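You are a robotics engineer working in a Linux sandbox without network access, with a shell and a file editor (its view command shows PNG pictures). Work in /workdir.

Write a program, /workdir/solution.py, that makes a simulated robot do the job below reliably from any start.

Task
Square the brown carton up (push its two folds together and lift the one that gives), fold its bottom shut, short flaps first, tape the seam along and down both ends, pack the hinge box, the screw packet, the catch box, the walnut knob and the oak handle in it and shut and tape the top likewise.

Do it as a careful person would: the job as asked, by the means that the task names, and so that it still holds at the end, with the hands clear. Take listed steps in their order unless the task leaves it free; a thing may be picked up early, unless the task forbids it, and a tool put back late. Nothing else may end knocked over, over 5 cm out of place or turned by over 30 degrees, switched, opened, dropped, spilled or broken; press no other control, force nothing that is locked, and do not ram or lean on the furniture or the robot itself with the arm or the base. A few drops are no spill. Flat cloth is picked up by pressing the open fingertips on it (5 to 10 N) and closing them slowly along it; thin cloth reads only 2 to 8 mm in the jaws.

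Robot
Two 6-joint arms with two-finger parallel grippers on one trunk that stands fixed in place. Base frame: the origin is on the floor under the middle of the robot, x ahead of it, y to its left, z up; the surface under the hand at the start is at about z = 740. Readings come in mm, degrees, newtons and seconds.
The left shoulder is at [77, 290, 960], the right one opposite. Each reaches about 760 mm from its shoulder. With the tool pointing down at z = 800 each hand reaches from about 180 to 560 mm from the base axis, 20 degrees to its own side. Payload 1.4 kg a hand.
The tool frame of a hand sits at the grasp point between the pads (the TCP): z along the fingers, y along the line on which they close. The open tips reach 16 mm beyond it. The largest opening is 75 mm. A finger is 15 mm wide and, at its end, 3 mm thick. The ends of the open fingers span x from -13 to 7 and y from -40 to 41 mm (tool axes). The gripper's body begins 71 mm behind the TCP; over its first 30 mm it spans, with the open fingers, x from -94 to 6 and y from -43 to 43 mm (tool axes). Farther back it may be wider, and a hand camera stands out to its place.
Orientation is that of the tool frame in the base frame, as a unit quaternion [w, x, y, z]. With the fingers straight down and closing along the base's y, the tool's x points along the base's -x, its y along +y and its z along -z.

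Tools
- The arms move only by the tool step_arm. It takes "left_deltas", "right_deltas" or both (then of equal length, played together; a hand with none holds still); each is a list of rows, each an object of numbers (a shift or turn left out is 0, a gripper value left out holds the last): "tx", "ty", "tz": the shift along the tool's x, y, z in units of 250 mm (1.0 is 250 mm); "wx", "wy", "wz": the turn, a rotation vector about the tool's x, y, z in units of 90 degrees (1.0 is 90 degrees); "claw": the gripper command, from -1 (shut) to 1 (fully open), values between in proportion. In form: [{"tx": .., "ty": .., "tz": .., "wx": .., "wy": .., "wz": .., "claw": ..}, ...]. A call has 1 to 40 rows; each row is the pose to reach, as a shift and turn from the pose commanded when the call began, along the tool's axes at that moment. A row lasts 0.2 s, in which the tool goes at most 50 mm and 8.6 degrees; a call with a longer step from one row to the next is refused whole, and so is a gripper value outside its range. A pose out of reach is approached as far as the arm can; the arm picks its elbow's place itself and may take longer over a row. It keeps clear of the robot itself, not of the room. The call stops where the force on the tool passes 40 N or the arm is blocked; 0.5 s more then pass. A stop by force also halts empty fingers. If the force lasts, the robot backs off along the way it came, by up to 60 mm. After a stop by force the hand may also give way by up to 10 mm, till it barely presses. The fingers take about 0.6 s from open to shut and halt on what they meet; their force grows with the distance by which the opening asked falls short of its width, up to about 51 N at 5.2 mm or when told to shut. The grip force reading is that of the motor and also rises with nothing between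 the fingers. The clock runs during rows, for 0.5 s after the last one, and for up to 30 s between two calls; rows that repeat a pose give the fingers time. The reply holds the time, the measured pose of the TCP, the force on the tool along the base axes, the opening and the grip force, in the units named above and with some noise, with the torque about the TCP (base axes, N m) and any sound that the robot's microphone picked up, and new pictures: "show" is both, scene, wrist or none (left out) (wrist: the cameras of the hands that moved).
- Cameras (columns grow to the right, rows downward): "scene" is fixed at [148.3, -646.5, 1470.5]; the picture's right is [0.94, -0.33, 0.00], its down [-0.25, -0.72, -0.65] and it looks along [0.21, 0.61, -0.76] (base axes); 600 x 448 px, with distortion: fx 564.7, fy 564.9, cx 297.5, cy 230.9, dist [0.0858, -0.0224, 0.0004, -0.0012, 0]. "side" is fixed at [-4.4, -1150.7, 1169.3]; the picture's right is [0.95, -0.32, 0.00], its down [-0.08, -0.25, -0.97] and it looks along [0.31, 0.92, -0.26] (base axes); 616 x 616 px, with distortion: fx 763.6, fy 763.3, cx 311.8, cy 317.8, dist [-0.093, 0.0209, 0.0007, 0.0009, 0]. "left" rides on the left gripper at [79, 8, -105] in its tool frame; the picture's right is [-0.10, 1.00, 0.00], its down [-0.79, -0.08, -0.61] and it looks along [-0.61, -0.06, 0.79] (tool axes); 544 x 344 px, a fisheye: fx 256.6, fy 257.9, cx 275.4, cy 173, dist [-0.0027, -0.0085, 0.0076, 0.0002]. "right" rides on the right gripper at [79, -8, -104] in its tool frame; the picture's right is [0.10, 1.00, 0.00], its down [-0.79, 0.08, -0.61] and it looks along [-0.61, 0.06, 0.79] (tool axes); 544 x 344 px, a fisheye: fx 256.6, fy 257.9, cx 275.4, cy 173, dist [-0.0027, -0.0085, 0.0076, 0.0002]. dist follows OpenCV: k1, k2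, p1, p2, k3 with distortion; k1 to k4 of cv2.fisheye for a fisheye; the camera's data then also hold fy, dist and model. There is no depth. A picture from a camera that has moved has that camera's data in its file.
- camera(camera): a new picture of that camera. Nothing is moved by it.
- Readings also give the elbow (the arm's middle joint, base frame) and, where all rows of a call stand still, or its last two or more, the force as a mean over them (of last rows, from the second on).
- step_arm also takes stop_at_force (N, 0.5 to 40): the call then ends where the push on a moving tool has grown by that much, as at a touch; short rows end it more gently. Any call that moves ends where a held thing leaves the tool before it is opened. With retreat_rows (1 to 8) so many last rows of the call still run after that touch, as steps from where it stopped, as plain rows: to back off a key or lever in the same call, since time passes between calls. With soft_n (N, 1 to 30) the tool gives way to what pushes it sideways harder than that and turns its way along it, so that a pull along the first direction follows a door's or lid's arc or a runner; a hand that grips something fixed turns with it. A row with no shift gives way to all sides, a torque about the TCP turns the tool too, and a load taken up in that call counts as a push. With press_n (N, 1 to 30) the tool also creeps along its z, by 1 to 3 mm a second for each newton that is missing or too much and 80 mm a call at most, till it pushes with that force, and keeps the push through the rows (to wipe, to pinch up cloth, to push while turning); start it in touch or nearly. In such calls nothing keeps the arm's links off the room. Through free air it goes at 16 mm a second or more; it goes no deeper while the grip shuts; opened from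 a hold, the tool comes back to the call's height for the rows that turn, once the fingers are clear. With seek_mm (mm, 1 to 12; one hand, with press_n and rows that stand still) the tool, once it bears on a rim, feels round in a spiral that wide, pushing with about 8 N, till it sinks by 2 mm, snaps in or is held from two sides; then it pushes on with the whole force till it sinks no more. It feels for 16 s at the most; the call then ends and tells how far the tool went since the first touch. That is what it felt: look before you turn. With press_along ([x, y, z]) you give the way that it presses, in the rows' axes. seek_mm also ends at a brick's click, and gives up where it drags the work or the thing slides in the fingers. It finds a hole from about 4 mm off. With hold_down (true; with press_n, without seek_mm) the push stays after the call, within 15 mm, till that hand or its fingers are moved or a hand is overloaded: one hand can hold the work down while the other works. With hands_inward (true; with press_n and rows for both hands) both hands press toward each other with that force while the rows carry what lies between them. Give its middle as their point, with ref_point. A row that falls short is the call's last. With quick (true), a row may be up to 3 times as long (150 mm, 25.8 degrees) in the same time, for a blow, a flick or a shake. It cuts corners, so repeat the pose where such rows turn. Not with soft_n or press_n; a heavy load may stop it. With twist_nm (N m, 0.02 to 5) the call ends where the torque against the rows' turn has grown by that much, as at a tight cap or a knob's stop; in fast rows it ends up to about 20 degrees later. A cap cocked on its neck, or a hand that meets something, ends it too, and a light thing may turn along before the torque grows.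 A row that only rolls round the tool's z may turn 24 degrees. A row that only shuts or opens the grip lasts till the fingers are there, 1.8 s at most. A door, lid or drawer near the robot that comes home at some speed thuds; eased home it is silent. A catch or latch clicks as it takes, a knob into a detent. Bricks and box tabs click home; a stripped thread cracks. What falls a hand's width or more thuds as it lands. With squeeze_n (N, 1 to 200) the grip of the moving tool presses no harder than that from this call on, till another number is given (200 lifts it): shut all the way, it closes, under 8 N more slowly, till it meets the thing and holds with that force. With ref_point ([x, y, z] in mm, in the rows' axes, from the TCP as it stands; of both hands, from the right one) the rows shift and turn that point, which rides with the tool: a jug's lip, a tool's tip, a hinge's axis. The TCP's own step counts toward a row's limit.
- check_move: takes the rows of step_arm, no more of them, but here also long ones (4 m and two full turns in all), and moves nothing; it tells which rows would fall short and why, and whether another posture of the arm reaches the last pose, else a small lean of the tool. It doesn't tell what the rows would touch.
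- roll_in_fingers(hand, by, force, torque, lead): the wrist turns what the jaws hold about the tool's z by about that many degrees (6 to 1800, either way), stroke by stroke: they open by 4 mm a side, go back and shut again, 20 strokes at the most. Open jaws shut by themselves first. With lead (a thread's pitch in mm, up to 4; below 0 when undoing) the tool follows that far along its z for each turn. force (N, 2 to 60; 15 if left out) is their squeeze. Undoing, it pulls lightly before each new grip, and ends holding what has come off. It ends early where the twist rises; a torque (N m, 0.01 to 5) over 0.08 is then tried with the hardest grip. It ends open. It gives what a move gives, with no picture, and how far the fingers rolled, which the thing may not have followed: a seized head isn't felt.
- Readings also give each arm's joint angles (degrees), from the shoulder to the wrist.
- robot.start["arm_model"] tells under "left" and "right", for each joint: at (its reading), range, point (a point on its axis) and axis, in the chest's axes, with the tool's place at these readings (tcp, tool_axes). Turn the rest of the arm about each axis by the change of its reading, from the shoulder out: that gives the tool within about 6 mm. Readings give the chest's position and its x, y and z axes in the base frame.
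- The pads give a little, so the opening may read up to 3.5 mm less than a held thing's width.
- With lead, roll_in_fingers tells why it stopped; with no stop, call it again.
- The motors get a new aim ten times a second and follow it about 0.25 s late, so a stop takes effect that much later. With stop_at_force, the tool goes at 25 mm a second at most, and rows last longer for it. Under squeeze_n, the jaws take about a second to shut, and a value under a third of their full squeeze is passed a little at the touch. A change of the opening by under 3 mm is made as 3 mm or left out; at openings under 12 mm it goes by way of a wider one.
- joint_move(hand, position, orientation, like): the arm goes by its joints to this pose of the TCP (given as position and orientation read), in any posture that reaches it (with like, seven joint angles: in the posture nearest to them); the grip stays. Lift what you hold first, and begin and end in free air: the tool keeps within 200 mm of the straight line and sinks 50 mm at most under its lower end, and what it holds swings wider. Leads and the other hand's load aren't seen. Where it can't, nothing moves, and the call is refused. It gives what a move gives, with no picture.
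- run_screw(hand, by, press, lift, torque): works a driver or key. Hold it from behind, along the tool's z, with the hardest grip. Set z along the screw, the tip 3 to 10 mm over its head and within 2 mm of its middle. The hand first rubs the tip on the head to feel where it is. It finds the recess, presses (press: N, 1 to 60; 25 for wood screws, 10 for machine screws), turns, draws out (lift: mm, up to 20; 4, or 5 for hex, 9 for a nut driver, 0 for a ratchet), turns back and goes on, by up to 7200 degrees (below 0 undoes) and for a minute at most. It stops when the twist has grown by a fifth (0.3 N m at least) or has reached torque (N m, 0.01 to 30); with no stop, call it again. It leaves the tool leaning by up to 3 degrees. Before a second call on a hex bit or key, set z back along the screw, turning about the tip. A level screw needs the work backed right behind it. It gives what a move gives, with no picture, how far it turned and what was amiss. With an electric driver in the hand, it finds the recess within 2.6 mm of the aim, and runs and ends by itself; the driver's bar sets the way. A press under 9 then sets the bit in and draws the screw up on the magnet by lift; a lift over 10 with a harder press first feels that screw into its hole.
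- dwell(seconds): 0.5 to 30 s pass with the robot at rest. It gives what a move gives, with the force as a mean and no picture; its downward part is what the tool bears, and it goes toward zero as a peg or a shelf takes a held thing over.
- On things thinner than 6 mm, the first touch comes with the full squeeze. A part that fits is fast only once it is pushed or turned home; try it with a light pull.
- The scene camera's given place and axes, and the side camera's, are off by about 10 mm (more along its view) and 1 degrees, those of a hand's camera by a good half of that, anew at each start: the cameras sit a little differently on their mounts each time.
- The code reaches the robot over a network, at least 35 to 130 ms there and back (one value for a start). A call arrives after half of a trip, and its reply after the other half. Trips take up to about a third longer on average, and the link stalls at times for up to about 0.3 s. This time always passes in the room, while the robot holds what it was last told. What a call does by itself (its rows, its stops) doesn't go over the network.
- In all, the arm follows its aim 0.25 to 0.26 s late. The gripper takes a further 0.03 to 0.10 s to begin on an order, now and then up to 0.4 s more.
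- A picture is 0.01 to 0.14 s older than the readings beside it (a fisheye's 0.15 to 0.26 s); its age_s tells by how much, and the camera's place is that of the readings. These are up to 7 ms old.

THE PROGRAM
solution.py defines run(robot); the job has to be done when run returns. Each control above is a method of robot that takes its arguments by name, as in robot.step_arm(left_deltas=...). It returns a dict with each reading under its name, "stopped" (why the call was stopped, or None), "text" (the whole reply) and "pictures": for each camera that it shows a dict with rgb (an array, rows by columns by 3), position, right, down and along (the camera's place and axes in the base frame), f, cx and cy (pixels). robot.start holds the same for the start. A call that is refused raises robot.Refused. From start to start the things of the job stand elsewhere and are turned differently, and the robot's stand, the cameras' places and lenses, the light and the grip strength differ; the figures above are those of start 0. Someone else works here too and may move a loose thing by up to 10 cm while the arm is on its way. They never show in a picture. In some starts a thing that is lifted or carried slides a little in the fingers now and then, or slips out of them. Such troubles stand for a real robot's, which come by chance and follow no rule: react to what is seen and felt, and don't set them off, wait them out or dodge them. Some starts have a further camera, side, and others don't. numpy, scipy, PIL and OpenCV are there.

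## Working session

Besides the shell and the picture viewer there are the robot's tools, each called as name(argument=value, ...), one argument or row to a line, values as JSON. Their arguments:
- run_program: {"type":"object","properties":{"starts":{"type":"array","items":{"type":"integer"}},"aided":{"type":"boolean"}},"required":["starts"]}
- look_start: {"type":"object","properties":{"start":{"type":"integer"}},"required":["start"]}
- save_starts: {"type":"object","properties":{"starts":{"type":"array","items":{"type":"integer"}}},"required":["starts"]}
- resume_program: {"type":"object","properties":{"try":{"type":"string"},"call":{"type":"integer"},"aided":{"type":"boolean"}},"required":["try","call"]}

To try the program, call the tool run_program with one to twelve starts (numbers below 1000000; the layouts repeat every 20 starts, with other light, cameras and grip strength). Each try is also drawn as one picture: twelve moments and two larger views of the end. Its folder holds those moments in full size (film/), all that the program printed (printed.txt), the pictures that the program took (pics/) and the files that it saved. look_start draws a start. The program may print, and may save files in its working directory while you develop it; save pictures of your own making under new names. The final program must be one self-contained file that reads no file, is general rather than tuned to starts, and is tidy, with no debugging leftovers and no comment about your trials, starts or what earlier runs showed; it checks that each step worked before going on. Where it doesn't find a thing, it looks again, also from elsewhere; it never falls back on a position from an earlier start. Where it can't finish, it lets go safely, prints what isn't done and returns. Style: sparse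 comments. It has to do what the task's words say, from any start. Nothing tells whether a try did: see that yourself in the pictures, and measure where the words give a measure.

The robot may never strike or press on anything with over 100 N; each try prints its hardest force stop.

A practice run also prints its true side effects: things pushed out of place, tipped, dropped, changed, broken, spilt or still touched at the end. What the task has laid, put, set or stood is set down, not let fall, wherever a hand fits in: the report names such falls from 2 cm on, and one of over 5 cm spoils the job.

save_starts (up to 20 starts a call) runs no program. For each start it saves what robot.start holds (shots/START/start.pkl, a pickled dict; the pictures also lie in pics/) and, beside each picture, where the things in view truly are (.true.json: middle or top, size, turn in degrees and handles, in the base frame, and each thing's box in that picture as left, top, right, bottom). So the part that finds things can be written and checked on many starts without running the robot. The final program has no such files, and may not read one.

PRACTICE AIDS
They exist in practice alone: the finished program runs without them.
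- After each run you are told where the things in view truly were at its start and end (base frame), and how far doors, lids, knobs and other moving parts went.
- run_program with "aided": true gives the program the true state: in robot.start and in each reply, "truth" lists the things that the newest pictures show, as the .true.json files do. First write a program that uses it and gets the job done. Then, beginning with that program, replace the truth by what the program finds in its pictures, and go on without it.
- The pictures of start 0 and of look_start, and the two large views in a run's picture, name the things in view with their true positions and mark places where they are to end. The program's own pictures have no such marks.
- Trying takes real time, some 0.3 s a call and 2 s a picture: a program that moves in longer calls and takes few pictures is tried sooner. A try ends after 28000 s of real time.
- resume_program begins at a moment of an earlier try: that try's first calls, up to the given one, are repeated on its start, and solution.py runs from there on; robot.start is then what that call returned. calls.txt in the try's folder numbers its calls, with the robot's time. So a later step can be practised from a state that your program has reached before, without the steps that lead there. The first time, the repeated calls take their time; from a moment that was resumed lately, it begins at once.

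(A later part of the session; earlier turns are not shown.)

```bash
cd /workdir; ls; ls runs | tail -5; cat solution.py; cat dev/lib.py
```

```text
dev
pics
runs
shots
solution.py
start0
v
037_start1
038_start1
039_start1
040_start1
041_start1
import sys; sys.path.insert(0,'/workdir/dev')
from lib import *
@guard
def run(robot):
    b=Bot(robot,('038_start1',105))
    def st(s): b.cam('side'); print(s,'L',tipof(b,'left')-C,b.force('left'),'R',tipof(b,'right')-C,b.force('right'),b.carton()[:75])
    C=A(411.5,-52.5,902); psi=2; a=rot(Z,psi)@X; l=np.cross(Z,a)
    def pose(h,lat,z,k,Fh=0,Fv=0):
        s=1 if h=='left' else -1
        R=lean(psi-90*s,k)
        return loaded(b,h,C+s*l*lat+z*Z-12*(np.cos(np.radians(k))*-s*l+np.sin(np.radians(k))*Z)*0,R,-s*l*Fh-Fv*Z,75)
    def arc(h,an,F=7):
        t=np.radians(an); r=44-an/10; k=np.interp(an,[0,90],[55,30])
        return pose(h,63-r*np.sin(t)+9*np.cos(t),r*np.cos(t)+7*np.sin(t),k,F*np.cos(t),F*np.sin(t)+2)
    b.go(left=[pose('left',130,60,55),pose('left',100,-15,62)],right=[pose('right',130,80,55),pose('right',100,44,55)],v=0)
    for p,s in (('right','left'),('left','right')):
        b.go(**{s:pose(s,72,-15,62),p:arc(p,0,0)},step=10,v=0); st('touch')
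        for seq in ((8,16),(28,40),(52,64),(76,88)):
            b.go(**{p:[arc(p,x) for x in seq],s:[pose(s,72,-15,62,6*np.cos(np.radians(x)),1) for x in seq]},step=8,rstep=4,v=0); st(seq[-1])
        b.go(**{p:arc(p,90,10)},v=0); b.dwell(6); st('held')
        b.go(**{p:[pose(p,45,40,35),pose(p,100,50,55)],s:[pose(s,100,-15,62)]*2},step=15,v=0); st('free'); b.save(p+' creased')
        if p=='right': b.go(right=pose('right',100,-15,62),left=pose('left',100,44,55),v=0)
import numpy as np, pickle, json, os, cv2, sys
from scipy.spatial.transform import Rotation as Rot, Slerp
from kin import *
np.set_printoptions(precision=1,suppress=True,linewidth=200)
A=lambda *a: np.array(a,float)
X,Y,Z=np.eye(3)
def q2R(q): return Rot.from_quat([q[1],q[2],q[3],q[0]]).as_matrix()
def R2q(R): x,y,z,w=Rot.from_matrix(R).as_quat(); return [float(w),float(x),float(y),float(z)]
def rot(ax,deg): ax=np.array(ax,float); return Rot.from_rotvec(ax/np.linalg.norm(ax)*np.radians(deg)).as_matrix()
DOWN=frame([0,0,-1],[-1,0,0])
def down(yaw): return rot(Z,yaw)@DOWN
HANDS=('left','right')
class Abort(Exception): pass
class Bot:
    def __init__(s,robot,resume=None):
        s.robot=robot; s.r=dict(robot.start); s.n=0; s.T={}
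        s.kin=load(0); s.mem={}
        if resume:
            st=pickle.load(open(f'/workdir/runs/{resume[0]}/state/{resume[1]}.pkl','rb'))
            s.cmd=st['cmd']; s.n=st['n']; s.T=st['T']; s.mem=st['mem']; s.r=st['r']
        else:
            s.cmd={h:s.pose(h) for h in HANDS}
        s.upd(robot.start,False)
    def upd(s,r,count=True):
        for k,v in r.items():
            if k!='pictures': s.r[k]=v
        if 'truth' in r:
            s.fresh={t['name'].replace('brown carton ','') for t in r['truth']}
            for t in r['truth']: s.T[t['name'].replace('brown carton ','')]=t
        if count: s.n+=1
        return r
    def save(s,label=''):
        os.makedirs('state',exist_ok=True)
        pickle.dump(dict(cmd=s.cmd,n=s.n,T=s.T,mem=s.mem,r=s.r),open(f'state/{s.n}.pkl','wb'))
        if label: print('## call',s.n,label)
    def pose(s,h): return np.array(s.r[h+'_position'],float),q2R(s.r[h+'_orientation'])
    def force(s,h): return np.array(s.r[h+'_wrist_force'])
    def q(s,h): return np.array(s.r[h+'_joint angles'])[[0,1,3,4,5,6]]
    def rep(s,h):
        p,R=s.pose(h); cp,cR=s.cmd[h]
        return f"{h[0]} p{p} e{p-cp} er{np.degrees(Rot.from_matrix(R@cR.T).as_rotvec())} F{s.force(h)} o{s.r[h+'_opening']} g{s.r[h+'_finger_force']} q{s.q(h).round().astype(int)}"
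    def jm(s,h,p,R,like=None,v=True):
        kw={} if like is None else dict(like=like)
        r=s.upd(s.robot.joint_move(hand=h,position=[float(x) for x in p],orientation=R2q(R),**kw))
        s.cmd[h]=(np.array(p,float),R)
        if v: print(s.n,'jm',s.rep(h),r['stopped'] or '')
        s.save(); return r
    def go(s,left=None,right=None,step=30,rstep=7,hold=1,v=True,ok=False,**kw):
        """left/right: (p,R[,claw]) or lists of them, of equal length"""
        W={h:(w if isinstance(w,list) else [w]) for h,w in zip(HANDS,(left,right)) if w is not None}
        n=max(len(w) for w in W.values())
        seq={h:[] for h in W}; cur={h:s.cmd[h] for h in W}
        for i in range(n):
            tg={}
            for h,w in W.items():
                t=w[min(i,len(w)-1)]
                tg[h]=(cur[h][0] if t[0] is None else np.array(t[0],float),cur[h][1] if t[1] is None else t[1],t[2] if len(t)>2 else None)
            k=int(np.ceil(max(1,*[max(np.linalg.norm(tg[h][0]-cur[h][0])/step,np.degrees(Rot.from_matrix(tg[h][1]@cur[h][1].T).magnitude())/rstep) for h in W])-1e-6))
            for h in W:
                rv=Rot.from_matrix(tg[h][1]@cur[h][1].T).as_rotvec()
                for j in range(1,k+1):
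                    seq[h].append((cur[h][0]+(tg[h][0]-cur[h][0])*j/k,Rot.from_rotvec(rv*j/k).as_matrix()@cur[h][1],tg[h][2]))
                cur[h]=tg[h][:2]
        for h in W: seq[h]+=[seq[h][-1]]*hold
        N=len(next(iter(seq.values())))
        for h in W:
            m,qs=feas(s,h,seq[h],s.q(h))
            if m<3.5:
                print('INFEASIBLE',h,m,[ (i,q) for i,q in enumerate(qs) if margin(s.kin[h],q)<4.5][:1],qs[-1],seq[h][-1][0]); raise Abort()
        for a in range(0,N,40):
            args={}
            for h in W:
                p0,R0=s.cmd[h]; rows=[]
                for p,R,c in seq[h][a:a+40]:
                    t=R0.T@(p-p0)/250; w=Rot.from_matrix(R0.T@R).as_rotvec()/(np.pi/2)
                    row=dict(zip(('tx','ty','tz','wx','wy','wz'),map(float,np.r_[t,w])))
                    if c is not None: row['claw']=float(np.clip(c/37.5-1,-1,1))
                    rows.append(row)
                args[h+'_deltas']=rows
            r=s.upd(s.robot.step_arm(**args,**kw))
            extra=[l for l in r['text'].split('\n') if not l.startswith(('stops so far','clock','left_','right_','chest','left joints allow','right joints allow'))]
            for h in W: s.cmd[h]=seq[h][min(a+40,N)-1][:2]
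            if v or extra:
                print(s.n,'go',' | '.join(s.rep(h) for h in W),' ; '.join(extra))
            bad=r['stopped'] or any('short' in l for l in extra)
            if bad or 'press_n' in kw or 'soft_n' in kw:
                for h in W: s.cmd[h]=s.pose(h)
            s.save()
            if bad and not kw.get('stop_at_force') and not ok: raise Abort()
            if bad: break
        return r
    def grip(s,h,w,n=3,**kw): return s.go(**{h:(None,None,w)},hold=n,**kw)
    def cam(s,c,name=None):
        r=s.upd(s.robot.camera(camera=c)); s.save()
        return r['pictures'][c]
    def dwell(s,t):
        r=s.upd(s.robot.dwell(seconds=t)); s.save(); return r
    def carton(s):
        c=s.T.get('brown carton',{})
        o=f"   C {c.get('centre')} yaw{c.get('yaw')} tilt{c.get('tilt')}{'' if 'brown carton' in s.fresh else '(old)'} "
        for k,t in sorted(s.T.items(),key=lambda kv:kv[0].split()[::-1]):
            if 'now' in t: o+=''.join(w[0] for w in k.split())+f"={t['now']:.0f}{'' if k in s.fresh else '?'} "
        return o
def lean(az,tilt,roll=0):
    """tool z leans by tilt from straight down toward azimuth az; at roll 0 tool x points back (camera underneath)"""
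    return rot(Z,az)@rot(Y,-tilt)@DOWN@rot(Z,roll)
def tcp(tip,R): return np.array(tip,float)-16*R[:,2]
KP=A(320,380,330,13.5,13.5,11)
def loaded(b,h,tip,R,F,claw=None):
    """command that puts the tip at `tip` while it pushes with F"""
    k=b.kin[h]; q,e=k.ik(tcp(tip,R),R,b.q(h))
    if e>2: print('IK!',h,round(e,1),q)
    p,RR,P,Ax=k.fk(q,True)
    tau=np.cross(Ax,(np.array(tip)-P)/1000)@np.array(F,float)
    p2,R2=k.fk(q+np.degrees(tau/KP))
    return (p2+tcp(tip,R)-p,R2@RR.T@R,claw)
def tipof(b,h):
    p,R=b.pose(h); return p+16*R[:,2]
def margin(k,q): return float(min((q-k.rng[:,0]).min(),(k.rng[:,1]-q).min()))
def feas(b,h,poses,q0=None):
    k=b.kin[h] if hasattr(b,'kin') else b[h]; q=q0 if q0 is not None else k.at; m=99; out=[]
    for w in poses:
        q,e=k.ik(w[0],w[1],q); out.append(q.round().astype(int))
        m=min(m,margin(k,q) if e<1 else -e)
    return round(m,1),out

def guard(f):
    def run(robot):
        try: f(robot)
        except Abort: print('ABORT')
    return run

RG=lean(0,38,0); PG=A(-62,-17.5,-4)
def gunM(e,az=180):
    t=rot(Z,az)@X; e=np.radians(e)
    x=-np.cos(e)*t-np.sin(e)*Z; y=-np.sin(e)*t+np.cos(e)*Z
    return np.column_stack([x,y,np.cross(x,y)])
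def gunpose(b,c,e,az=180,F=(0,0,0),h='right'):
    """command that puts the roller centre at c, pushing with F, gun weight compensated"""
    M=gunM(e,az); p=np.array(c)+M@(PG-A(138,-50,0)); R=M@RG
    k=b.kin[h]; q,er=k.ik(p,R,b.q(h))
    if er>2: print('IK!',h,round(er,1),q)
    p1,R1,P,Ax=k.fk(q,True); cg=np.array(c)+M@(A(20,0,0)-A(138,-50,0))
    tau=np.cross(Ax,(np.array(c)-P)/1000)@np.array(F,float)+np.cross(Ax,(cg-P)/1000)@A(0,0,4.5)
    p2,R2=k.fk(q+np.degrees(tau/KP))
    return (p2+p-p1,R2@R1.T@R)
def roller(b,h='right'):
    p,R=b.pose(h); M=R@RG.T; return p-M@(PG-A(138,-50,0))
def stiffness(b,h,tip):
    p,RR,P,Ax=b.kin[h].fk(b.q(h),True)
    J=np.cross(Ax,(np.array(tip)-P)/1000).T
    return np.linalg.inv(J@np.diag(1/KP)@J.T)/1000
class Push:
    """tip target with a feed-forward force that is corrected from the readings"""
    def __init__(s,b,h,tip,R,F=(0,0,0),claw=None,press=None,cap=14):
        s.b,s.h,s.tip,s.R,s.F,s.claw,s.press,s.cap=b,h,np.array(tip,float),R,np.array(F,float),claw,press,cap
    def cmd(s): return loaded(s.b,s.h,s.tip,s.R,s.F,s.claw)
    def learn(s,gain=0.8):
        e=s.tip-tipof(s.b,s.h); K=stiffness(s.b,s.h,s.tip); s.e=e.copy()
        if s.press is not None:
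            n=s.press; s.tip-=n*(e@n); e=e-n*(e@n)
            d=K@e; d-=n*(d@n)
        else: d=K@e
        s.F=s.F+gain*d
        if s.press is None: s.F*=min(1,s.cap/np.linalg.norm(s.F))
        else:
            t=s.F-n*(s.F@n); s.F-=t*(1-min(1,s.cap/(np.linalg.norm(t)+1e-9)))
def both(b,*ps,**kw):
    b.go(**{p.h:p.cmd() for p in ps},step=kw.pop('step',10),rstep=4,v=0,hold=0,**kw)
    for p in ps: p.learn()
```

```bash
cd /workdir; cat dev/kin.py dev/dry.py dev/vis.py dev/mont.py dev/crop.py
```

```text
import numpy as np, pickle
from scipy.spatial.transform import Rotation as Rot
def rodr(a, t):
    K=np.array([[0,-a[2],a[1]],[a[2],0,-a[0]],[-a[1],a[0],0]])
    return np.eye(3)+np.sin(t)*K+(1-np.cos(t))*K@K
class Kin:
    def __init__(s, start, hand):
        m=start['arm_model'][hand]
        s.idx=[i for i,r in enumerate(m['range']) if r[1]>r[0]]
        s.at=np.array(m['at'])[s.idx]; s.rng=np.array(m['range'])[s.idx]
        c=np.array(start['chest position'])
        s.pt=np.array(m['point'])[s.idx]+c
        s.ax=np.array(m['axis'])[s.idx]; s.ax/=np.linalg.norm(s.ax,axis=1)[:,None]
        s.tcp=np.array(m['tcp'])+c; s.R=Rot.from_matrix(np.array(m['tool_axes']).T).as_matrix()
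    def fk(s,q,full=False):
        R=np.eye(3); t=np.zeros(3); P=[];A=[]
        for i in range(6):
            P.append(R@s.pt[i]+t); A.append(R@s.ax[i])
            r=rodr(s.ax[i],np.radians(q[i]-s.at[i]))
            t=t+R@(s.pt[i]-r@s.pt[i]); R=R@r
        p=R@s.tcp+t; Rt=R@s.R
        return (p,Rt,np.array(P),np.array(A)) if full else (p,Rt)
    def ik(s,p,R,q0=None,it=60,margin=0):
        q=np.array(s.at if q0 is None else q0,float)
        for k in range(it):
            pp,RR,P,A=s.fk(q,True)
            e=np.r_[p-pp,200*Rot.from_matrix(R@RR.T).as_rotvec()]
            if np.linalg.norm(e)<0.05: break
            J=np.vstack([np.cross(A,pp-P).T,200*A.T])
            dq=np.degrees(np.linalg.solve(J.T@J+100*np.eye(6),J.T@e))
            dq*=min(1,20/np.abs(dq).max())
            q=np.clip(q+dq,s.rng[:,0]+margin,s.rng[:,1]-margin)
        return q,np.linalg.norm(e)
def frame(z,x):
    z=np.array(z,float); z/=np.linalg.norm(z); x=np.array(x,float); x-=z*(x@z); x/=np.linalg.norm(x)
    return np.column_stack([x,np.cross(z,x),z])
def load(i=0):
    s=pickle.load(open(f'/workdir/shots/{i}/start.pkl','rb'))
    return {h:Kin(s,h) for h in ('left','right')}
import sys,os,pickle; sys.path[:0]=['/workdir/dev','/workdir']
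import lib; from lib import *
os.makedirs('/tmp/dry',exist_ok=True); os.chdir('/tmp/dry')
class Fake:
    def __init__(s,i=1):
        import json
        s.start=pickle.load(open(f'/workdir/shots/{i}/start.pkl','rb'))
        import glob
        s.start['truth']=[t for f in glob.glob(f'/workdir/shots/{i}/pics/*.true.json') for t in json.load(open(f))['things']]
        s.b=None
    def rep(s): return dict(stopped=None,text='',pictures={c:None for c in('left','right','side','scene')},clock=0)
    def put(s,r,h,p,R,q=None):
        q,e=s.b.kin[h].ik(p,R,s.b.q(h) if q is None else q)
        r[h+'_position']=list(p); r[h+'_orientation']=R2q(R); r[h+'_joint angles']=list(np.insert(q,2,0))
    def step_arm(s,left_deltas=None,right_deltas=None,**kw):
        r=s.rep()
        for h,rows in zip(HANDS,(left_deltas,right_deltas)):
            if not rows: continue
            p0,R0=s.b.cmd[h]; q=s.b.q(h)
            for w in rows:
                p=p0+R0@A(w['tx'],w['ty'],w['tz'])*250; R=R0@Rot.from_rotvec(A(w['wx'],w['wy'],w['wz'])*np.pi/2).as_matrix()
                q,e=s.b.kin[h].ik(p,R,q)
            s.put(r,h,p,R,q)
        return r
    def joint_move(s,hand,position,orientation,like=None):
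        r=s.rep(); s.put(r,hand,np.array(position),q2R(orientation),None if like is None else np.array(like)[[0,1,3,4,5,6]]); return r
    def camera(s,camera): return s.rep()
    def dwell(s,seconds): return s.rep()
f=Fake(int(sys.argv[1]) if len(sys.argv)>1 else 1)
old=Bot.__init__
def init(s,robot,resume=None):
    if resume: robot.start.pop('truth',None)
    s.fresh=set(); old(s,robot,resume); f.b=s
Bot.__init__=init; Bot.carton=lambda s:''; Bot.rep=lambda s,h:f"{h[0]} {s.pose(h)[0].round()} q{s.q(h).round().astype(int)}"
import solution; solution.run(f)
import numpy as np, cv2, json, pickle
def project(c,P):
    P=np.asarray(P,float); d=P-np.asarray(c['position'])
    x,y,z=d@np.asarray(c['right']),d@np.asarray(c['down']),d@np.asarray(c['along'])
    k=c['dist']
    if c['model']=='fisheye':
        r=np.hypot(x,y)+1e-9; th=np.arctan2(r,z); t2=th*th
        s=th*(1+t2*(k[0]+t2*(k[1]+t2*(k[2]+t2*k[3]))))/r
        u,v=x*s,y*s; ok=th<1.3
    else:
        ok=z>1; z=np.where(ok,z,1); a,b=x/z,y/z; r2=a*a+b*b; ok&=r2<0.9
        g=1+r2*(k[0]+r2*(k[1]+r2*k[4]))
        u=a*g+2*k[2]*a*b+k[3]*(r2+2*a*a); v=b*g+k[2]*(r2+2*b*b)+2*k[3]*a*b
    uv=np.stack([c['f']*u+c['cx'],c['fy']*v+c['cy']],-1)
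    return np.where(ok[...,None],uv,-1e4)
def ray(c,uv):
    uv=np.asarray(uv,float); sh=uv.shape[:-1]; p=uv.reshape(-1,1,2)
    K=np.array([[c['f'],0,c['cx']],[0,c['fy'],c['cy']],[0,0,1]])
    if c['model']=='fisheye':
        m=(p[:,0]-[c['cx'],c['cy']])/[c['f'],c['fy']]; rd=np.linalg.norm(m,axis=1)+1e-12; th=rd.copy(); k=c['dist']
        for _ in range(6): t2=th*th; th=rd/(1+t2*(k[0]+t2*(k[1]+t2*(k[2]+t2*k[3]))))
        d=np.c_[m/rd[:,None]*np.sin(th)[:,None],np.cos(th)]
    else:
        m=cv2.undistortPoints(p,K,np.array(c['dist'],float))[:,0]; d=np.c_[m,np.ones(len(m))]
    d=d@np.array([c['right'],c['down'],c['along']]); d/=np.linalg.norm(d,axis=1)[:,None]
    return d.reshape(*sh,3)
def onplane(c,uv,z):
    d=ray(c,uv); o=np.asarray(c['position']); return o+d*((z-o[2])/d[...,2])[...,None]
def ortho(c,z=740,xr=(0,900),yr=(-750,550),res=2):
    xs=np.arange(xr[1],xr[0],-res); ys=np.arange(yr[1],yr[0],-res)
    P=np.stack(np.broadcast_arrays(xs[:,None],ys[None,:],z),-1).astype(float)
    uv=project(c,P).astype(np.float32)
    return cv2.remap(c['rgb'],uv[...,0],uv[...,1],cv2.INTER_LINEAR)
def loadpic(path):
    c=json.load(open(path[:-4]+'.json')); c['rgb']=cv2.imread(path)[...,::-1].copy(); return c
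import sys,glob,cv2,numpy as np
# mont.py run pattern [cols] [scale] [from]
run=sorted(glob.glob('/workdir/runs/*'))[-1] if sys.argv[1]=='-' else glob.glob(f'/workdir/runs/{sys.argv[1]}*')[0]
pats=sys.argv[2].split(',')
cols=int(sys.argv[3]) if len(sys.argv)>3 else 3
sc=float(sys.argv[4]) if len(sys.argv)>4 else 1
fr=int(sys.argv[5]) if len(sys.argv)>5 else 1
to=int(sys.argv[6]) if len(sys.argv)>6 else 1e9
fs=sorted({f for p in pats for f in glob.glob(f'{run}/pics/*{p}*.png')},key=lambda f:(int(f.split('/')[-1].split('_')[0]),f))
fs=[f for f in fs if fr<=int(f.split('/')[-1].split('_')[0])<=to]
ims=[]
for f in fs:
    im=cv2.imread(f); sc=float(sys.argv[4])*(0.5584 if 'side' in f else 0.768 if 'scene' in f else 1); im=cv2.resize(im,None,fx=sc,fy=sc,interpolation=cv2.INTER_CUBIC if sc>1 else cv2.INTER_AREA)
    cv2.putText(im,f.split('/')[-1][:-4],(4,16),0,0.55,(0,255,255),2); ims.append(im)
rows=[ims[i:i+cols] for i in range(0,len(ims),cols)]
W=max(sum(i.shape[1] for i in r) for r in rows)
out=[]
for r in rows:
    o=np.zeros((max(i.shape[0] for i in r),W,3),np.uint8); x=0
    for im in r: o[:im.shape[0],x:x+im.shape[1]]=im; x+=im.shape[1]
    out.append(o)
out=np.vstack(out)
cv2.imwrite('/workdir/v/m.png',out); print(run,len(fs),out.shape)
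import sys,glob,cv2,numpy as np
# crop.py run pats x0 y0 x1 y1 scale cols [from to]
a=sys.argv
run=sorted(glob.glob('/workdir/runs/*'))[-1] if a[1]=='-' else glob.glob(f'/workdir/runs/{a[1]}*')[0]
x0,y0,x1,y1=map(int,a[3:7]); sc=float(a[7]); cols=int(a[8]); fr=int(a[9]) if len(a)>9 else 1; to=int(a[10]) if len(a)>10 else 1e9
fs=sorted({f for p in a[2].split(',') for f in glob.glob(f'{run}/pics/*{p}*.png')},key=lambda f:(int(f.split('/')[-1].split('_')[0]),f))
fs=[f for f in fs if fr<=int(f.split('/')[-1].split('_')[0])<=to]
ims=[]
for f in fs:
    im=cv2.resize(cv2.imread(f)[y0:y1,x0:x1],None,fx=sc,fy=sc,interpolation=cv2.INTER_CUBIC if sc>1 else cv2.INTER_AREA)
    cv2.putText(im,f.split('/')[-1][:3],(2,14),0,0.5,(0,255,255),2); ims.append(im)
while len(ims)%cols: ims.append(ims[0]*0)
out=np.vstack([np.hstack(ims[i:i+cols]) for i in range(0,len(ims),cols)])
cv2.imwrite('/workdir/v/m.png',out); print(run,len(fs),out.shape)
```

resume_program(
  try="038_start1",
  call=105,
  aided=true,
)

```text
start 1: the program ran to its end; ended at 179 s after 10 calls; force stops 1, the hardest at 48 N; side effects: fit carton back is still touched; fit carton front bottom is still touched; picture: runs/042_start1/film.png
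truly, at the start (base frame, mm): brown carton middle [423.0, -116.0, 742.0], turned -93.0 degrees; hinge box middle [612.0, 183.0, 761.0], turned -51.0 degrees; brown carton inside top [381.0, -114.0, 808.0], turned -93.0 degrees; screw packet middle [549.0, 113.0, 763.0], turned -40.0 degrees; catch box middle [477.0, 187.0, 759.0], turned -47.0 degrees; walnut knob middle [535.0, 262.0, 765.0], turned -135.0 degrees; oak handle middle [441.0, 288.0, 760.0], turned -129.0 degrees; brown carton front bottom flap middle [342.0, -112.0, 742.0], turned to 0.0 degrees (shut 90.0, open 0.0); brown carton left bottom flap middle [347.0, -82.0, 748.0], turned to 0.0 degrees (shut 90.0, open 0.0); brown carton back bottom flap middle [335.0, -241.0, 750.0], turned to 0.0 degrees (shut 90.0, open 0.0); brown carton left wall middle [424.0, -86.0, 748.0], turned to 2.0 degrees (shut 90.0, open 0.0); brown carton back wall middle [417.0, -245.0, 750.0], turned to 178.0 degrees (shut 90.0, open 0.0); brown carton right bottom flap middle [338.0, -272.0, 744.0], turned to -0.0 degrees (shut 90.0, open 0.0); brown carton right wall middle [415.0, -276.0, 744.0], turned to 2.0 degrees (shut 90.0, open 0.0); brown carton left top flap middle [502.0, -89.0, 748.0], turned to 0.0 degrees (shut 90.0, open 0.0); brown carton front top flap middle [504.0, -120.0, 742.0], turned to 0.0 degrees (shut 90.0, open 0.0)
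truly, at the end (base frame, mm): brown carton middle [412.0, 7.0, 842.0], turned -179.0 degrees; hinge box middle [612.0, 183.0, 761.0], turned -51.0 degrees; brown carton back bottom flap middle [408.0, -93.0, 964.0], turned to -2.8 degrees (shut 90.0, open 0.0); brown carton front bottom flap middle [412.0, 33.0, 919.0], turned to 2.9 degrees (shut 90.0, open 0.0); brown carton back wall middle [409.0, -119.0, 887.0], turned to 93.0 degrees (shut 90.0, open 0.0); brown carton right bottom flap middle [346.0, -45.0, 903.0], turned to 96.5 degrees (shut 90.0, open 0.0); brown carton left bottom flap middle [474.0, -39.0, 902.0], turned to 96.8 degrees (shut 90.0, open 0.0); brown carton front top flap middle [413.0, -27.0, 769.0], turned to 12.4 degrees (shut 90.0, open 0.0); brown carton right wall middle [314.0, -58.0, 865.0], turned to 87.0 degrees (shut 90.0, open 0.0); brown carton back top flap middle [409.0, -146.0, 810.0], turned to 0.2 degrees (shut 90.0, open 0.0); brown carton left wall middle [507.0, -54.0, 865.0], turned to 87.0 degrees (shut 90.0, open 0.0); brown carton right top flap middle [314.0, -84.0, 792.0], turned to 0.2 degrees (shut 90.0, open 0.0); brown carton left top flap middle [507.0, -80.0, 792.0], turned to 1.0 degrees (shut 90.0, open 0.0); fittings board middle [515.0, 214.0, 744.0], turned -135.0 degrees; carton leaflet middle [742.0, -228.0, 873.0], turned -83.0 degrees
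truly, parts that move: brown carton front bottom flap turns from 90 (shut) to 0 (open) degrees: 0 at the start, -4.3 to 7.3 on the way, 2.9 at the end; brown carton left bottom flap turns from 90 (shut) to 0 (open) degrees: 0 at the start, 0 to 162.6 on the way, 96.8 at the end; brown carton back bottom flap turns from 90 (shut) to 0 (open) degrees: 0 at the start, -3.2 to 0 on the way, -2.8 at the end; brown carton left wall turns from 90 (shut) to 0 (open) degrees: 2 at the start, 2 to 93 on the way, 87 at the end; brown carton back wall turns from 90 (shut) to 0 (open) degrees: 178 at the start, 87 to 178 on the way, 93 at the end; brown carton right bottom flap turns from 90 (shut) to 0 (open) degrees: -0 at the start, -0 to 161.6 on the way, 96.5 at the end; brown carton right wall turns from 90 (shut) to 0 (open) degrees: 2 at the start, 2 to 93 on the way, 87 at the end; brown carton left top flap turns from 90 (shut) to 0 (open) degrees: 0 at the start, 0 to 1.1 on the way, 1 at the end
touch L [ -4.5  73.  -16.3] [-1.4  1.8  0.2] R [ -0.5 -76.3  37.5] [ 0.7 -1.1 -0.2]    C [411.0, 14.0, 854.0] yaw-177.0 tilt90 bbf=-3 fbf=1 lbf=97 rbf=96 btf=0
16 L [ -4.9  71.2 -15.4] [-1.8  5.9 -0.4] R [ -0.4 -60.2  39.3] [-0.5 -6.3  2.2]    C [413.0, -2.0, 847.0] yaw-179.0 tilt69 bbf=-1 fbf=4 lbf=97 rbf=96 btf=0
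40 L [ -3.6  76.6 -19.4] [ 1.  10.7  1. ] R [ -3.6 -58.2  26. ] [ -1.5 -11.    5.9]    C [413.0, 6.0, 842.0] yaw-179.0 tilt71 bbf=-1 fbf=4 lbf=97 rbf=96 btf=0 
64 L [ -4.9  80.4 -24.2] [-0.3  9.9 -0.3] R [ -6.9 -53.3  21.7] [  0.6 -17.9  28.1]    C [412.0, 9.0, 841.0] yaw-179.0 tilt69 bbf=-3 fbf=7 lbf=97 rbf=96 btf=0 
115 go l p[405.4  45.7 883.2] e[-2.4 11.1 -9.4] er[3.5 1.3 1.6] F[0.9 1.5 0.2] o75.1 g0.1 q[ 22  21 116  10  40 -47] | r p[ 405.2 -120.6  941.5] e[ -2.4 -24.1  25.1] er[ 0.6 -1.7 -1.4] F[ 1.5 -5.6 14.6] o74.5 g0.1 q[ 22  19  91  58  64 -66] stopped in row 3 (right hand): the force on the tool passed its limit at 48 N (the readings are from after the stop); the commanded pose is now the measured one
ABORT
```

```bash
cd /workdir; python dev/crop.py - side 150 120 470 420 1.2 4
```

```text
/workdir/runs/042_start1 5 (720, 1536, 3)
```

View /workdir/v/m.png

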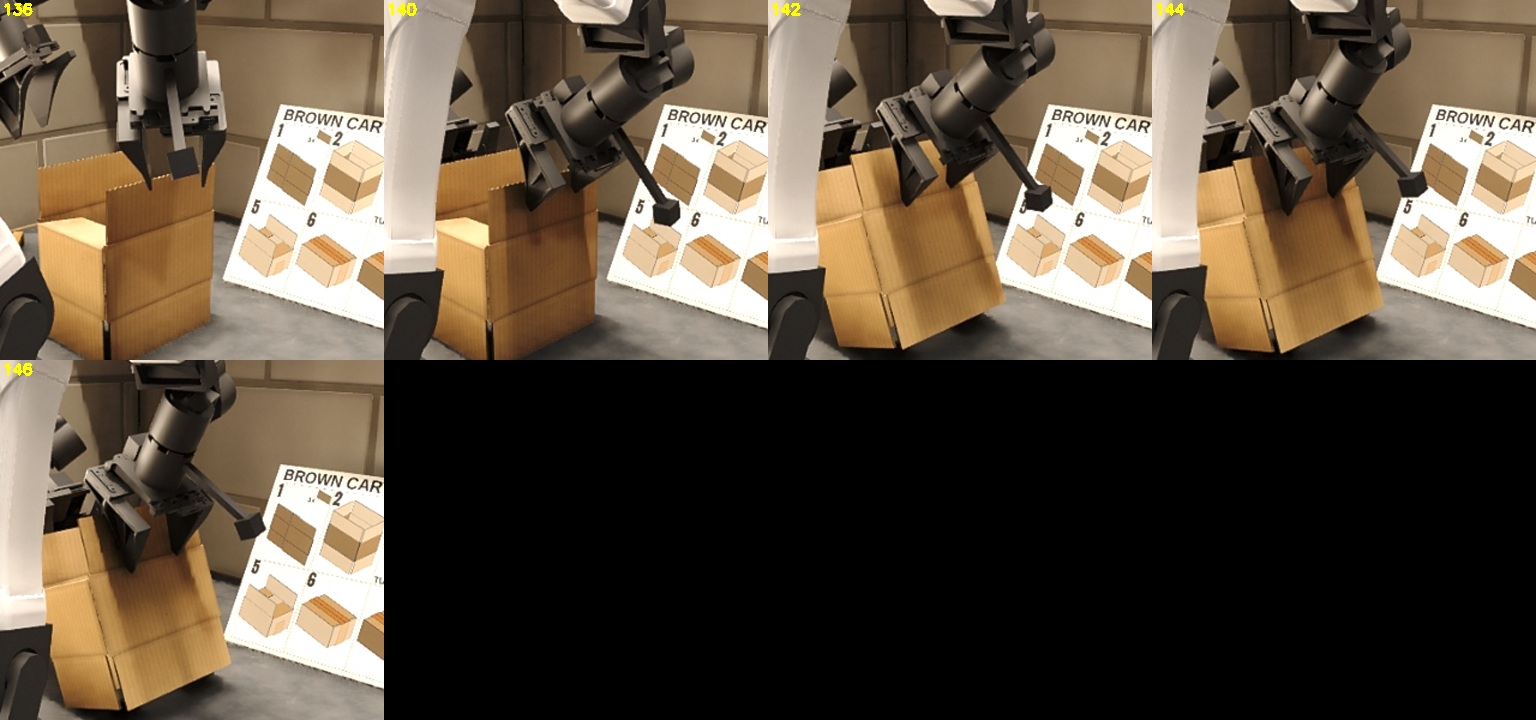

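```bash
cd /workdir; cat runs/038_start1/solution.py; echo ------; cat runs/039_start1/solution.py; cut -c1-230 runs/039_start1/printed.txt | tail -32
```

```text
import sys; sys.path.insert(0,'/workdir/dev')
from lib import *
@guard
def run(robot):
    b=Bot(robot,('033_start1',84))
    def st(s): b.cam('side'); print(s,b.force('left'),b.force('right'),b.carton())
    yaw=-94; u=rot(Z,yaw)@X; v=np.cross(Z,u); C=A(329,-51,902)
    def pl(H,n,s,z,R,W=75):
        yi=R[:,1]*np.sign(R[:,1]@n)
        return (tcp(H+s*n+z*Z-yi*W/2,R),R,W)
    H=C+93*u-4*Z+30*v; n=-u; R=lean(yaw+90,7)
    b.go(right=[pl(H,n,W-6,-38,R,W) for W in (45,32,17)],hold=2,v=0); b.dwell(6)
    b.go(right=pl(H,n,42,-36,R),hold=3,v=0)
    b.go(right=[pl(H,n,40,20,R),pl(H,n,20,90,R)],step=12,v=0)
    g,R=b.cmd['left']
    b.grip('left',50,v=0); b.go(left=(g+A(-10,90,90),R),v=0)
    RR=lean(yaw+180,35); g=C+45*u+50*Z
    b.go(right=[(g+60*Z+30*u,RR,50),(g,RR,50)],v=0); b.grip('right',0,squeeze_n=30,v=0)
    b.go(right=(g-5*Z,RR),v=0); st('held')
    H=C-92*u-4*Z+30*v; n=u; R=lean(yaw+90,7)
    b.go(left=[pl(H,n,-50,80,R),pl(H,n,-30,50,R)],v=0)
    b.go(left=[pl(H,n,*w,R) for w in ((0,48),(20,42),(35,30),(42,8),(40,-15),(38,-38))],step=10,v=0)
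    b.go(left=[pl(H,n,W-6,-38,R,W) for W in (45,32,17)],hold=2,v=0); b.dwell(6)
    b.go(left=pl(H,n,42,-36,R),hold=3,v=0)
    b.go(left=[pl(H,n,40,20,R),pl(H,n,20,75,R),pl(H,n,-100,85,lean(-60,30))],step=12,v=0); st('off'); b.save('shorts')
    C2=A(430,-50,902)
    c0=C+65*v
    def at(f,dz):
        Rz=rot(Z,-86*f); return (c0+(C2-c0)*f+Rz@(g-c0)+dz*Z,Rz@RR)
    b.go(right=[at(f,2) for f in (0,.25,.5,.75,1)]+[at(1,-3)],step=15,rstep=5,v=0)
    b.grip('right',50,v=0); p,R=b.cmd['right']
    b.go(right=[(p+A(-10,0,50),R),(A(330,-230,1000),lean(45,35))],v=0); st('free'); b.save('radial')
    f,k=A(*b.T['front bottom flap']['pivot']),A(*b.T['back bottom flap']['pivot'])
    C=(f+k)/2 if k[1]<-90 else C2; a=rot(Z,2)@X; l=np.cross(Z,a); print(C); b.mem['C']=C
    RL=lean(2,30); g=C+66*l-45*a+42*Z
    b.go(left=[(g+60*Z-30*a,RL,50),(g,RL,50)],v=0); b.grip('left',0,squeeze_n=30,v=0)
    b.go(left=loaded(b,'left',g+16*RL[:,2],RL,-8*Z),v=0); st('held')
    def pad(an,r,k,F=0,x=40,out=0):
        t=np.radians(an); R=lean(92,k)
        tip=C-63*l+x*a+r*(np.sin(t)*l+np.cos(t)*Z)+(5+out)*(np.sin(t)*Z-np.cos(t)*l)
        return loaded(b,'right',tip,R,F*(np.cos(t)*l-np.sin(t)*Z),75)
    b.go(right=[pad(0,70,40,out=40),pad(0,48,40,out=15)],v=0)
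    for seq in ([(0,48,40,0),(15,48,40,1)],[(30,48,40,2),(45,46,40,3)],[(60,44,40,3),(75,42,40,4),(90,40,40,4)],[(90,40,40,10)]):
        b.go(right=[pad(*w) for w in seq],step=8,v=0); st(seq[-1])
    b.save('right shut')
    b.go(left=(g,RL),v=0); b.grip('left',56,v=0)
    def stra(an,r,F=0,x=-55):
        t=np.radians(an)
        tip=C+63*l+x*a+r*(-np.sin(t)*l+np.cos(t)*Z)+4.5*(np.sin(t)*Z+np.cos(t)*l)-28*l
        return loaded(b,'left',tip,RL,F*(-np.cos(t)*l-np.sin(t)*Z),56)
    for seq in ([(0,42,0),(15,42,1)],[(30,42,2),(45,42,3)],[(60,40,3),(75,38,4),(90,36,4)],[(90,36,14)]):
        b.go(left=[stra(*w) for w in seq],step=8,v=0); st(seq[-1])
    b.save('both shut')
    b.go(right=[pad(90,40,40,0),pad(90,-20,40,out=50),(A(400,-330,980),lean(70,30),60)],v=0); st('right off'); b.cam('scene'); b.cam('left'); b.save('left holds')
------
import sys; sys.path.insert(0,'/workdir/dev')
from lib import *
@guard
def run(robot):
    b=Bot(robot,('038_start1',109))
    def st(s): b.cam('side'); print(s,L.F,L.e,Rr.F,Rr.e,b.force('right'),b.carton())
    C=b.mem['C']; a=rot(Z,2)@X; l=np.cross(Z,a)
    RL=lean(2,30); g=C+66*l-45*a+42*Z
    L=Push(b,'left',tipof(b,'left'),RL,-8*Z,press=-Z); L.e=0
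    RR=lean(92,50)
    def arc(an,r,out=0,x=25):
        t=np.radians(an); return C-63*l+x*a+r*(np.sin(t)*l+np.cos(t)*Z)+(12+out)*(np.sin(t)*Z-np.cos(t)*l)
    b.go(right=[(tcp(arc(0,70,40),RR),RR,75),(tcp(arc(0,48,10),RR),RR,75)],v=0)
    Rr=Push(b,'right',arc(0,48),RR)
    for i,an in enumerate((5,12,20,30,40,50,60,70,80,86)):
        Rr.tip=arc(an,48-an/12)
        if i<2: Rr.F+=2*l-Z; L.F-=2*l
        both(b,L,Rr); st(an)
    b.save('right nearly')
    Rr.press=-Z; Rr.F=-12*Z; L.F=-4*Z
    for i in range(2): both(b,L,Rr)
    st('press'); b.save('right shut')
5 [ 0.9 -1.9 -8. ] [ 2.3  0.2 -0.3] [0.4 0.7 1.8] [3.8 0.9 3.5] [-3.9 -1.4 -1.5]    C [411.0, 16.0, 854.0] yaw-179.0 tilt90 bbf=2 fbf=3 lbf=97 rbf=96 btf=0 ftf=1 ltf=1 rtf=0 bw=93 lw=87 rw=87 
12 [ 1.7 -3.6 -8. ] [1.8 1.4 0.4] [0.3 2.1 2.3] [0.6 0.9 2. ] [ 1.3 -2.9  0.4]    C [411.0, 17.0, 854.0] yaw-178.0 tilt90 bbf=6 fbf=3 lbf=97 rbf=96 btf=0 ftf=0 ltf=1 rtf=0 bw=93 lw=87 rw=87 
20 [ 2.4 -3.5 -8. ] [ 1.8  0.6 -0.2] [0.2 2.  2.5] [-0.3  0.2  0.3] [-2.7 -4.3  0.7]    C [411.0, 18.0, 854.0] yaw-178.0 tilt90 bbf=11 fbf=4 lbf=97 rbf=96 btf=0 ftf=0 ltf=1 rtf=0 bw=93 lw=87 rw=87 
30 [ 2.8 -4.1 -8. ] [ 1.2 -3.6  0.3] [0.3 3.1 1.2] [-0.1  0.7 -0.8] [-2.3 -6.2  0.3]    C [411.0, 21.0, 854.0] yaw-178.0 tilt88 bbf=14 fbf=6 lbf=97 rbf=96 btf=0 ftf=1 ltf=1 rtf=0 bw=93 lw=87 rw=87 
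40 [ 3.3 -5.2 -8. ] [ 1.5 -5.7  0.1] [ 0.6  4.7 -0.4] [ 0.6  1.8 -0.3] [ 1.  -7.4  2.2]    C [411.0, 24.0, 854.0] yaw-178.0 tilt88 bbf=18 fbf=7 lbf=97 rbf=96 btf=0 ftf=3 ltf=1 rtf=0 bw=93 lw=87 rw=87 
50 [ 3.7 -6.3 -8. ] [ 1.5 -5.5  0.3] [ 0.7  6.1 -1.6] [-0.3  1.7 -0.1] [ 2.1 -6.9  2.3]    C [411.0, 25.0, 854.0] yaw-178.0 tilt89 bbf=28 fbf=7 lbf=97 rbf=96 btf=0 ftf=5 ltf=1 rtf=0 bw=93 lw=87 rw=87 
60 [ 4.2 -7.2 -8. ] [ 1.6 -4.7 -0.1] [ 0.7  6.5 -1.7] [-0.1  1.   0.5] [-2.2 -8.1  2.9]    C [411.0, 25.0, 854.0] yaw-178.0 tilt89 bbf=40 fbf=6 lbf=97 rbf=96 btf=0 ftf=6 ltf=1 rtf=0 bw=93 lw=87 rw=87 
70 [ 4.5 -8.1 -8. ] [ 0.8 -4.5 -0.2] [ 0.8  8.1 -3.2] [-0.1  1.7 -0.4] [ 0.3 -8.7  6.1]    C [411.0, 25.0, 854.0] yaw-178.0 tilt90 bbf=49 fbf=6 lbf=97 rbf=96 btf=0 ftf=7 ltf=1 rtf=0 bw=93 lw=87 rw=87 
80 [ 4.6 -8.8 -8. ] [ 0.7 -4.   0.1] [ 0.8  7.5 -3.1] [-0.3 -1.2 -0.7] [ 0.5 -8.   5.8]    C [411.0, 25.0, 854.0] yaw-178.0 tilt90 bbf=66 fbf=6 lbf=97 rbf=96 btf=0 ftf=7 ltf=1 rtf=0 bw=93 lw=87 rw=87 
86 [ 4.3 -8.3 -8. ] [-1.   2.8 -0.7] [ 0.9  4.7 -2.6] [ 0.6 -6.9 -3.8] [-1.7 -4.6  5.2]    C [414.0, 14.0, 854.0] yaw-179.0 tilt90 bbf=77 fbf=3 lbf=97 rbf=96 btf=6 ftf=-0 ltf=1 rtf=0 bw=93 lw=87 rw=87 
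## call 130 right nearly
press [-0.9  2.  -4. ] [-1.   4.5  0.2] [  1.6   0.2 -12. ] [-1.3 -7.1 -1.2] [-1.1 -1.1  8.6]    C [413.0, 8.0, 854.0] yaw-180.0 tilt90 bbf=91 fbf=1 lbf=97 rbf=96 btf=-1 ftf=1 ltf=1 rtf=0 bw=92 lw=88 rw=88 
## call 133 right shut
```

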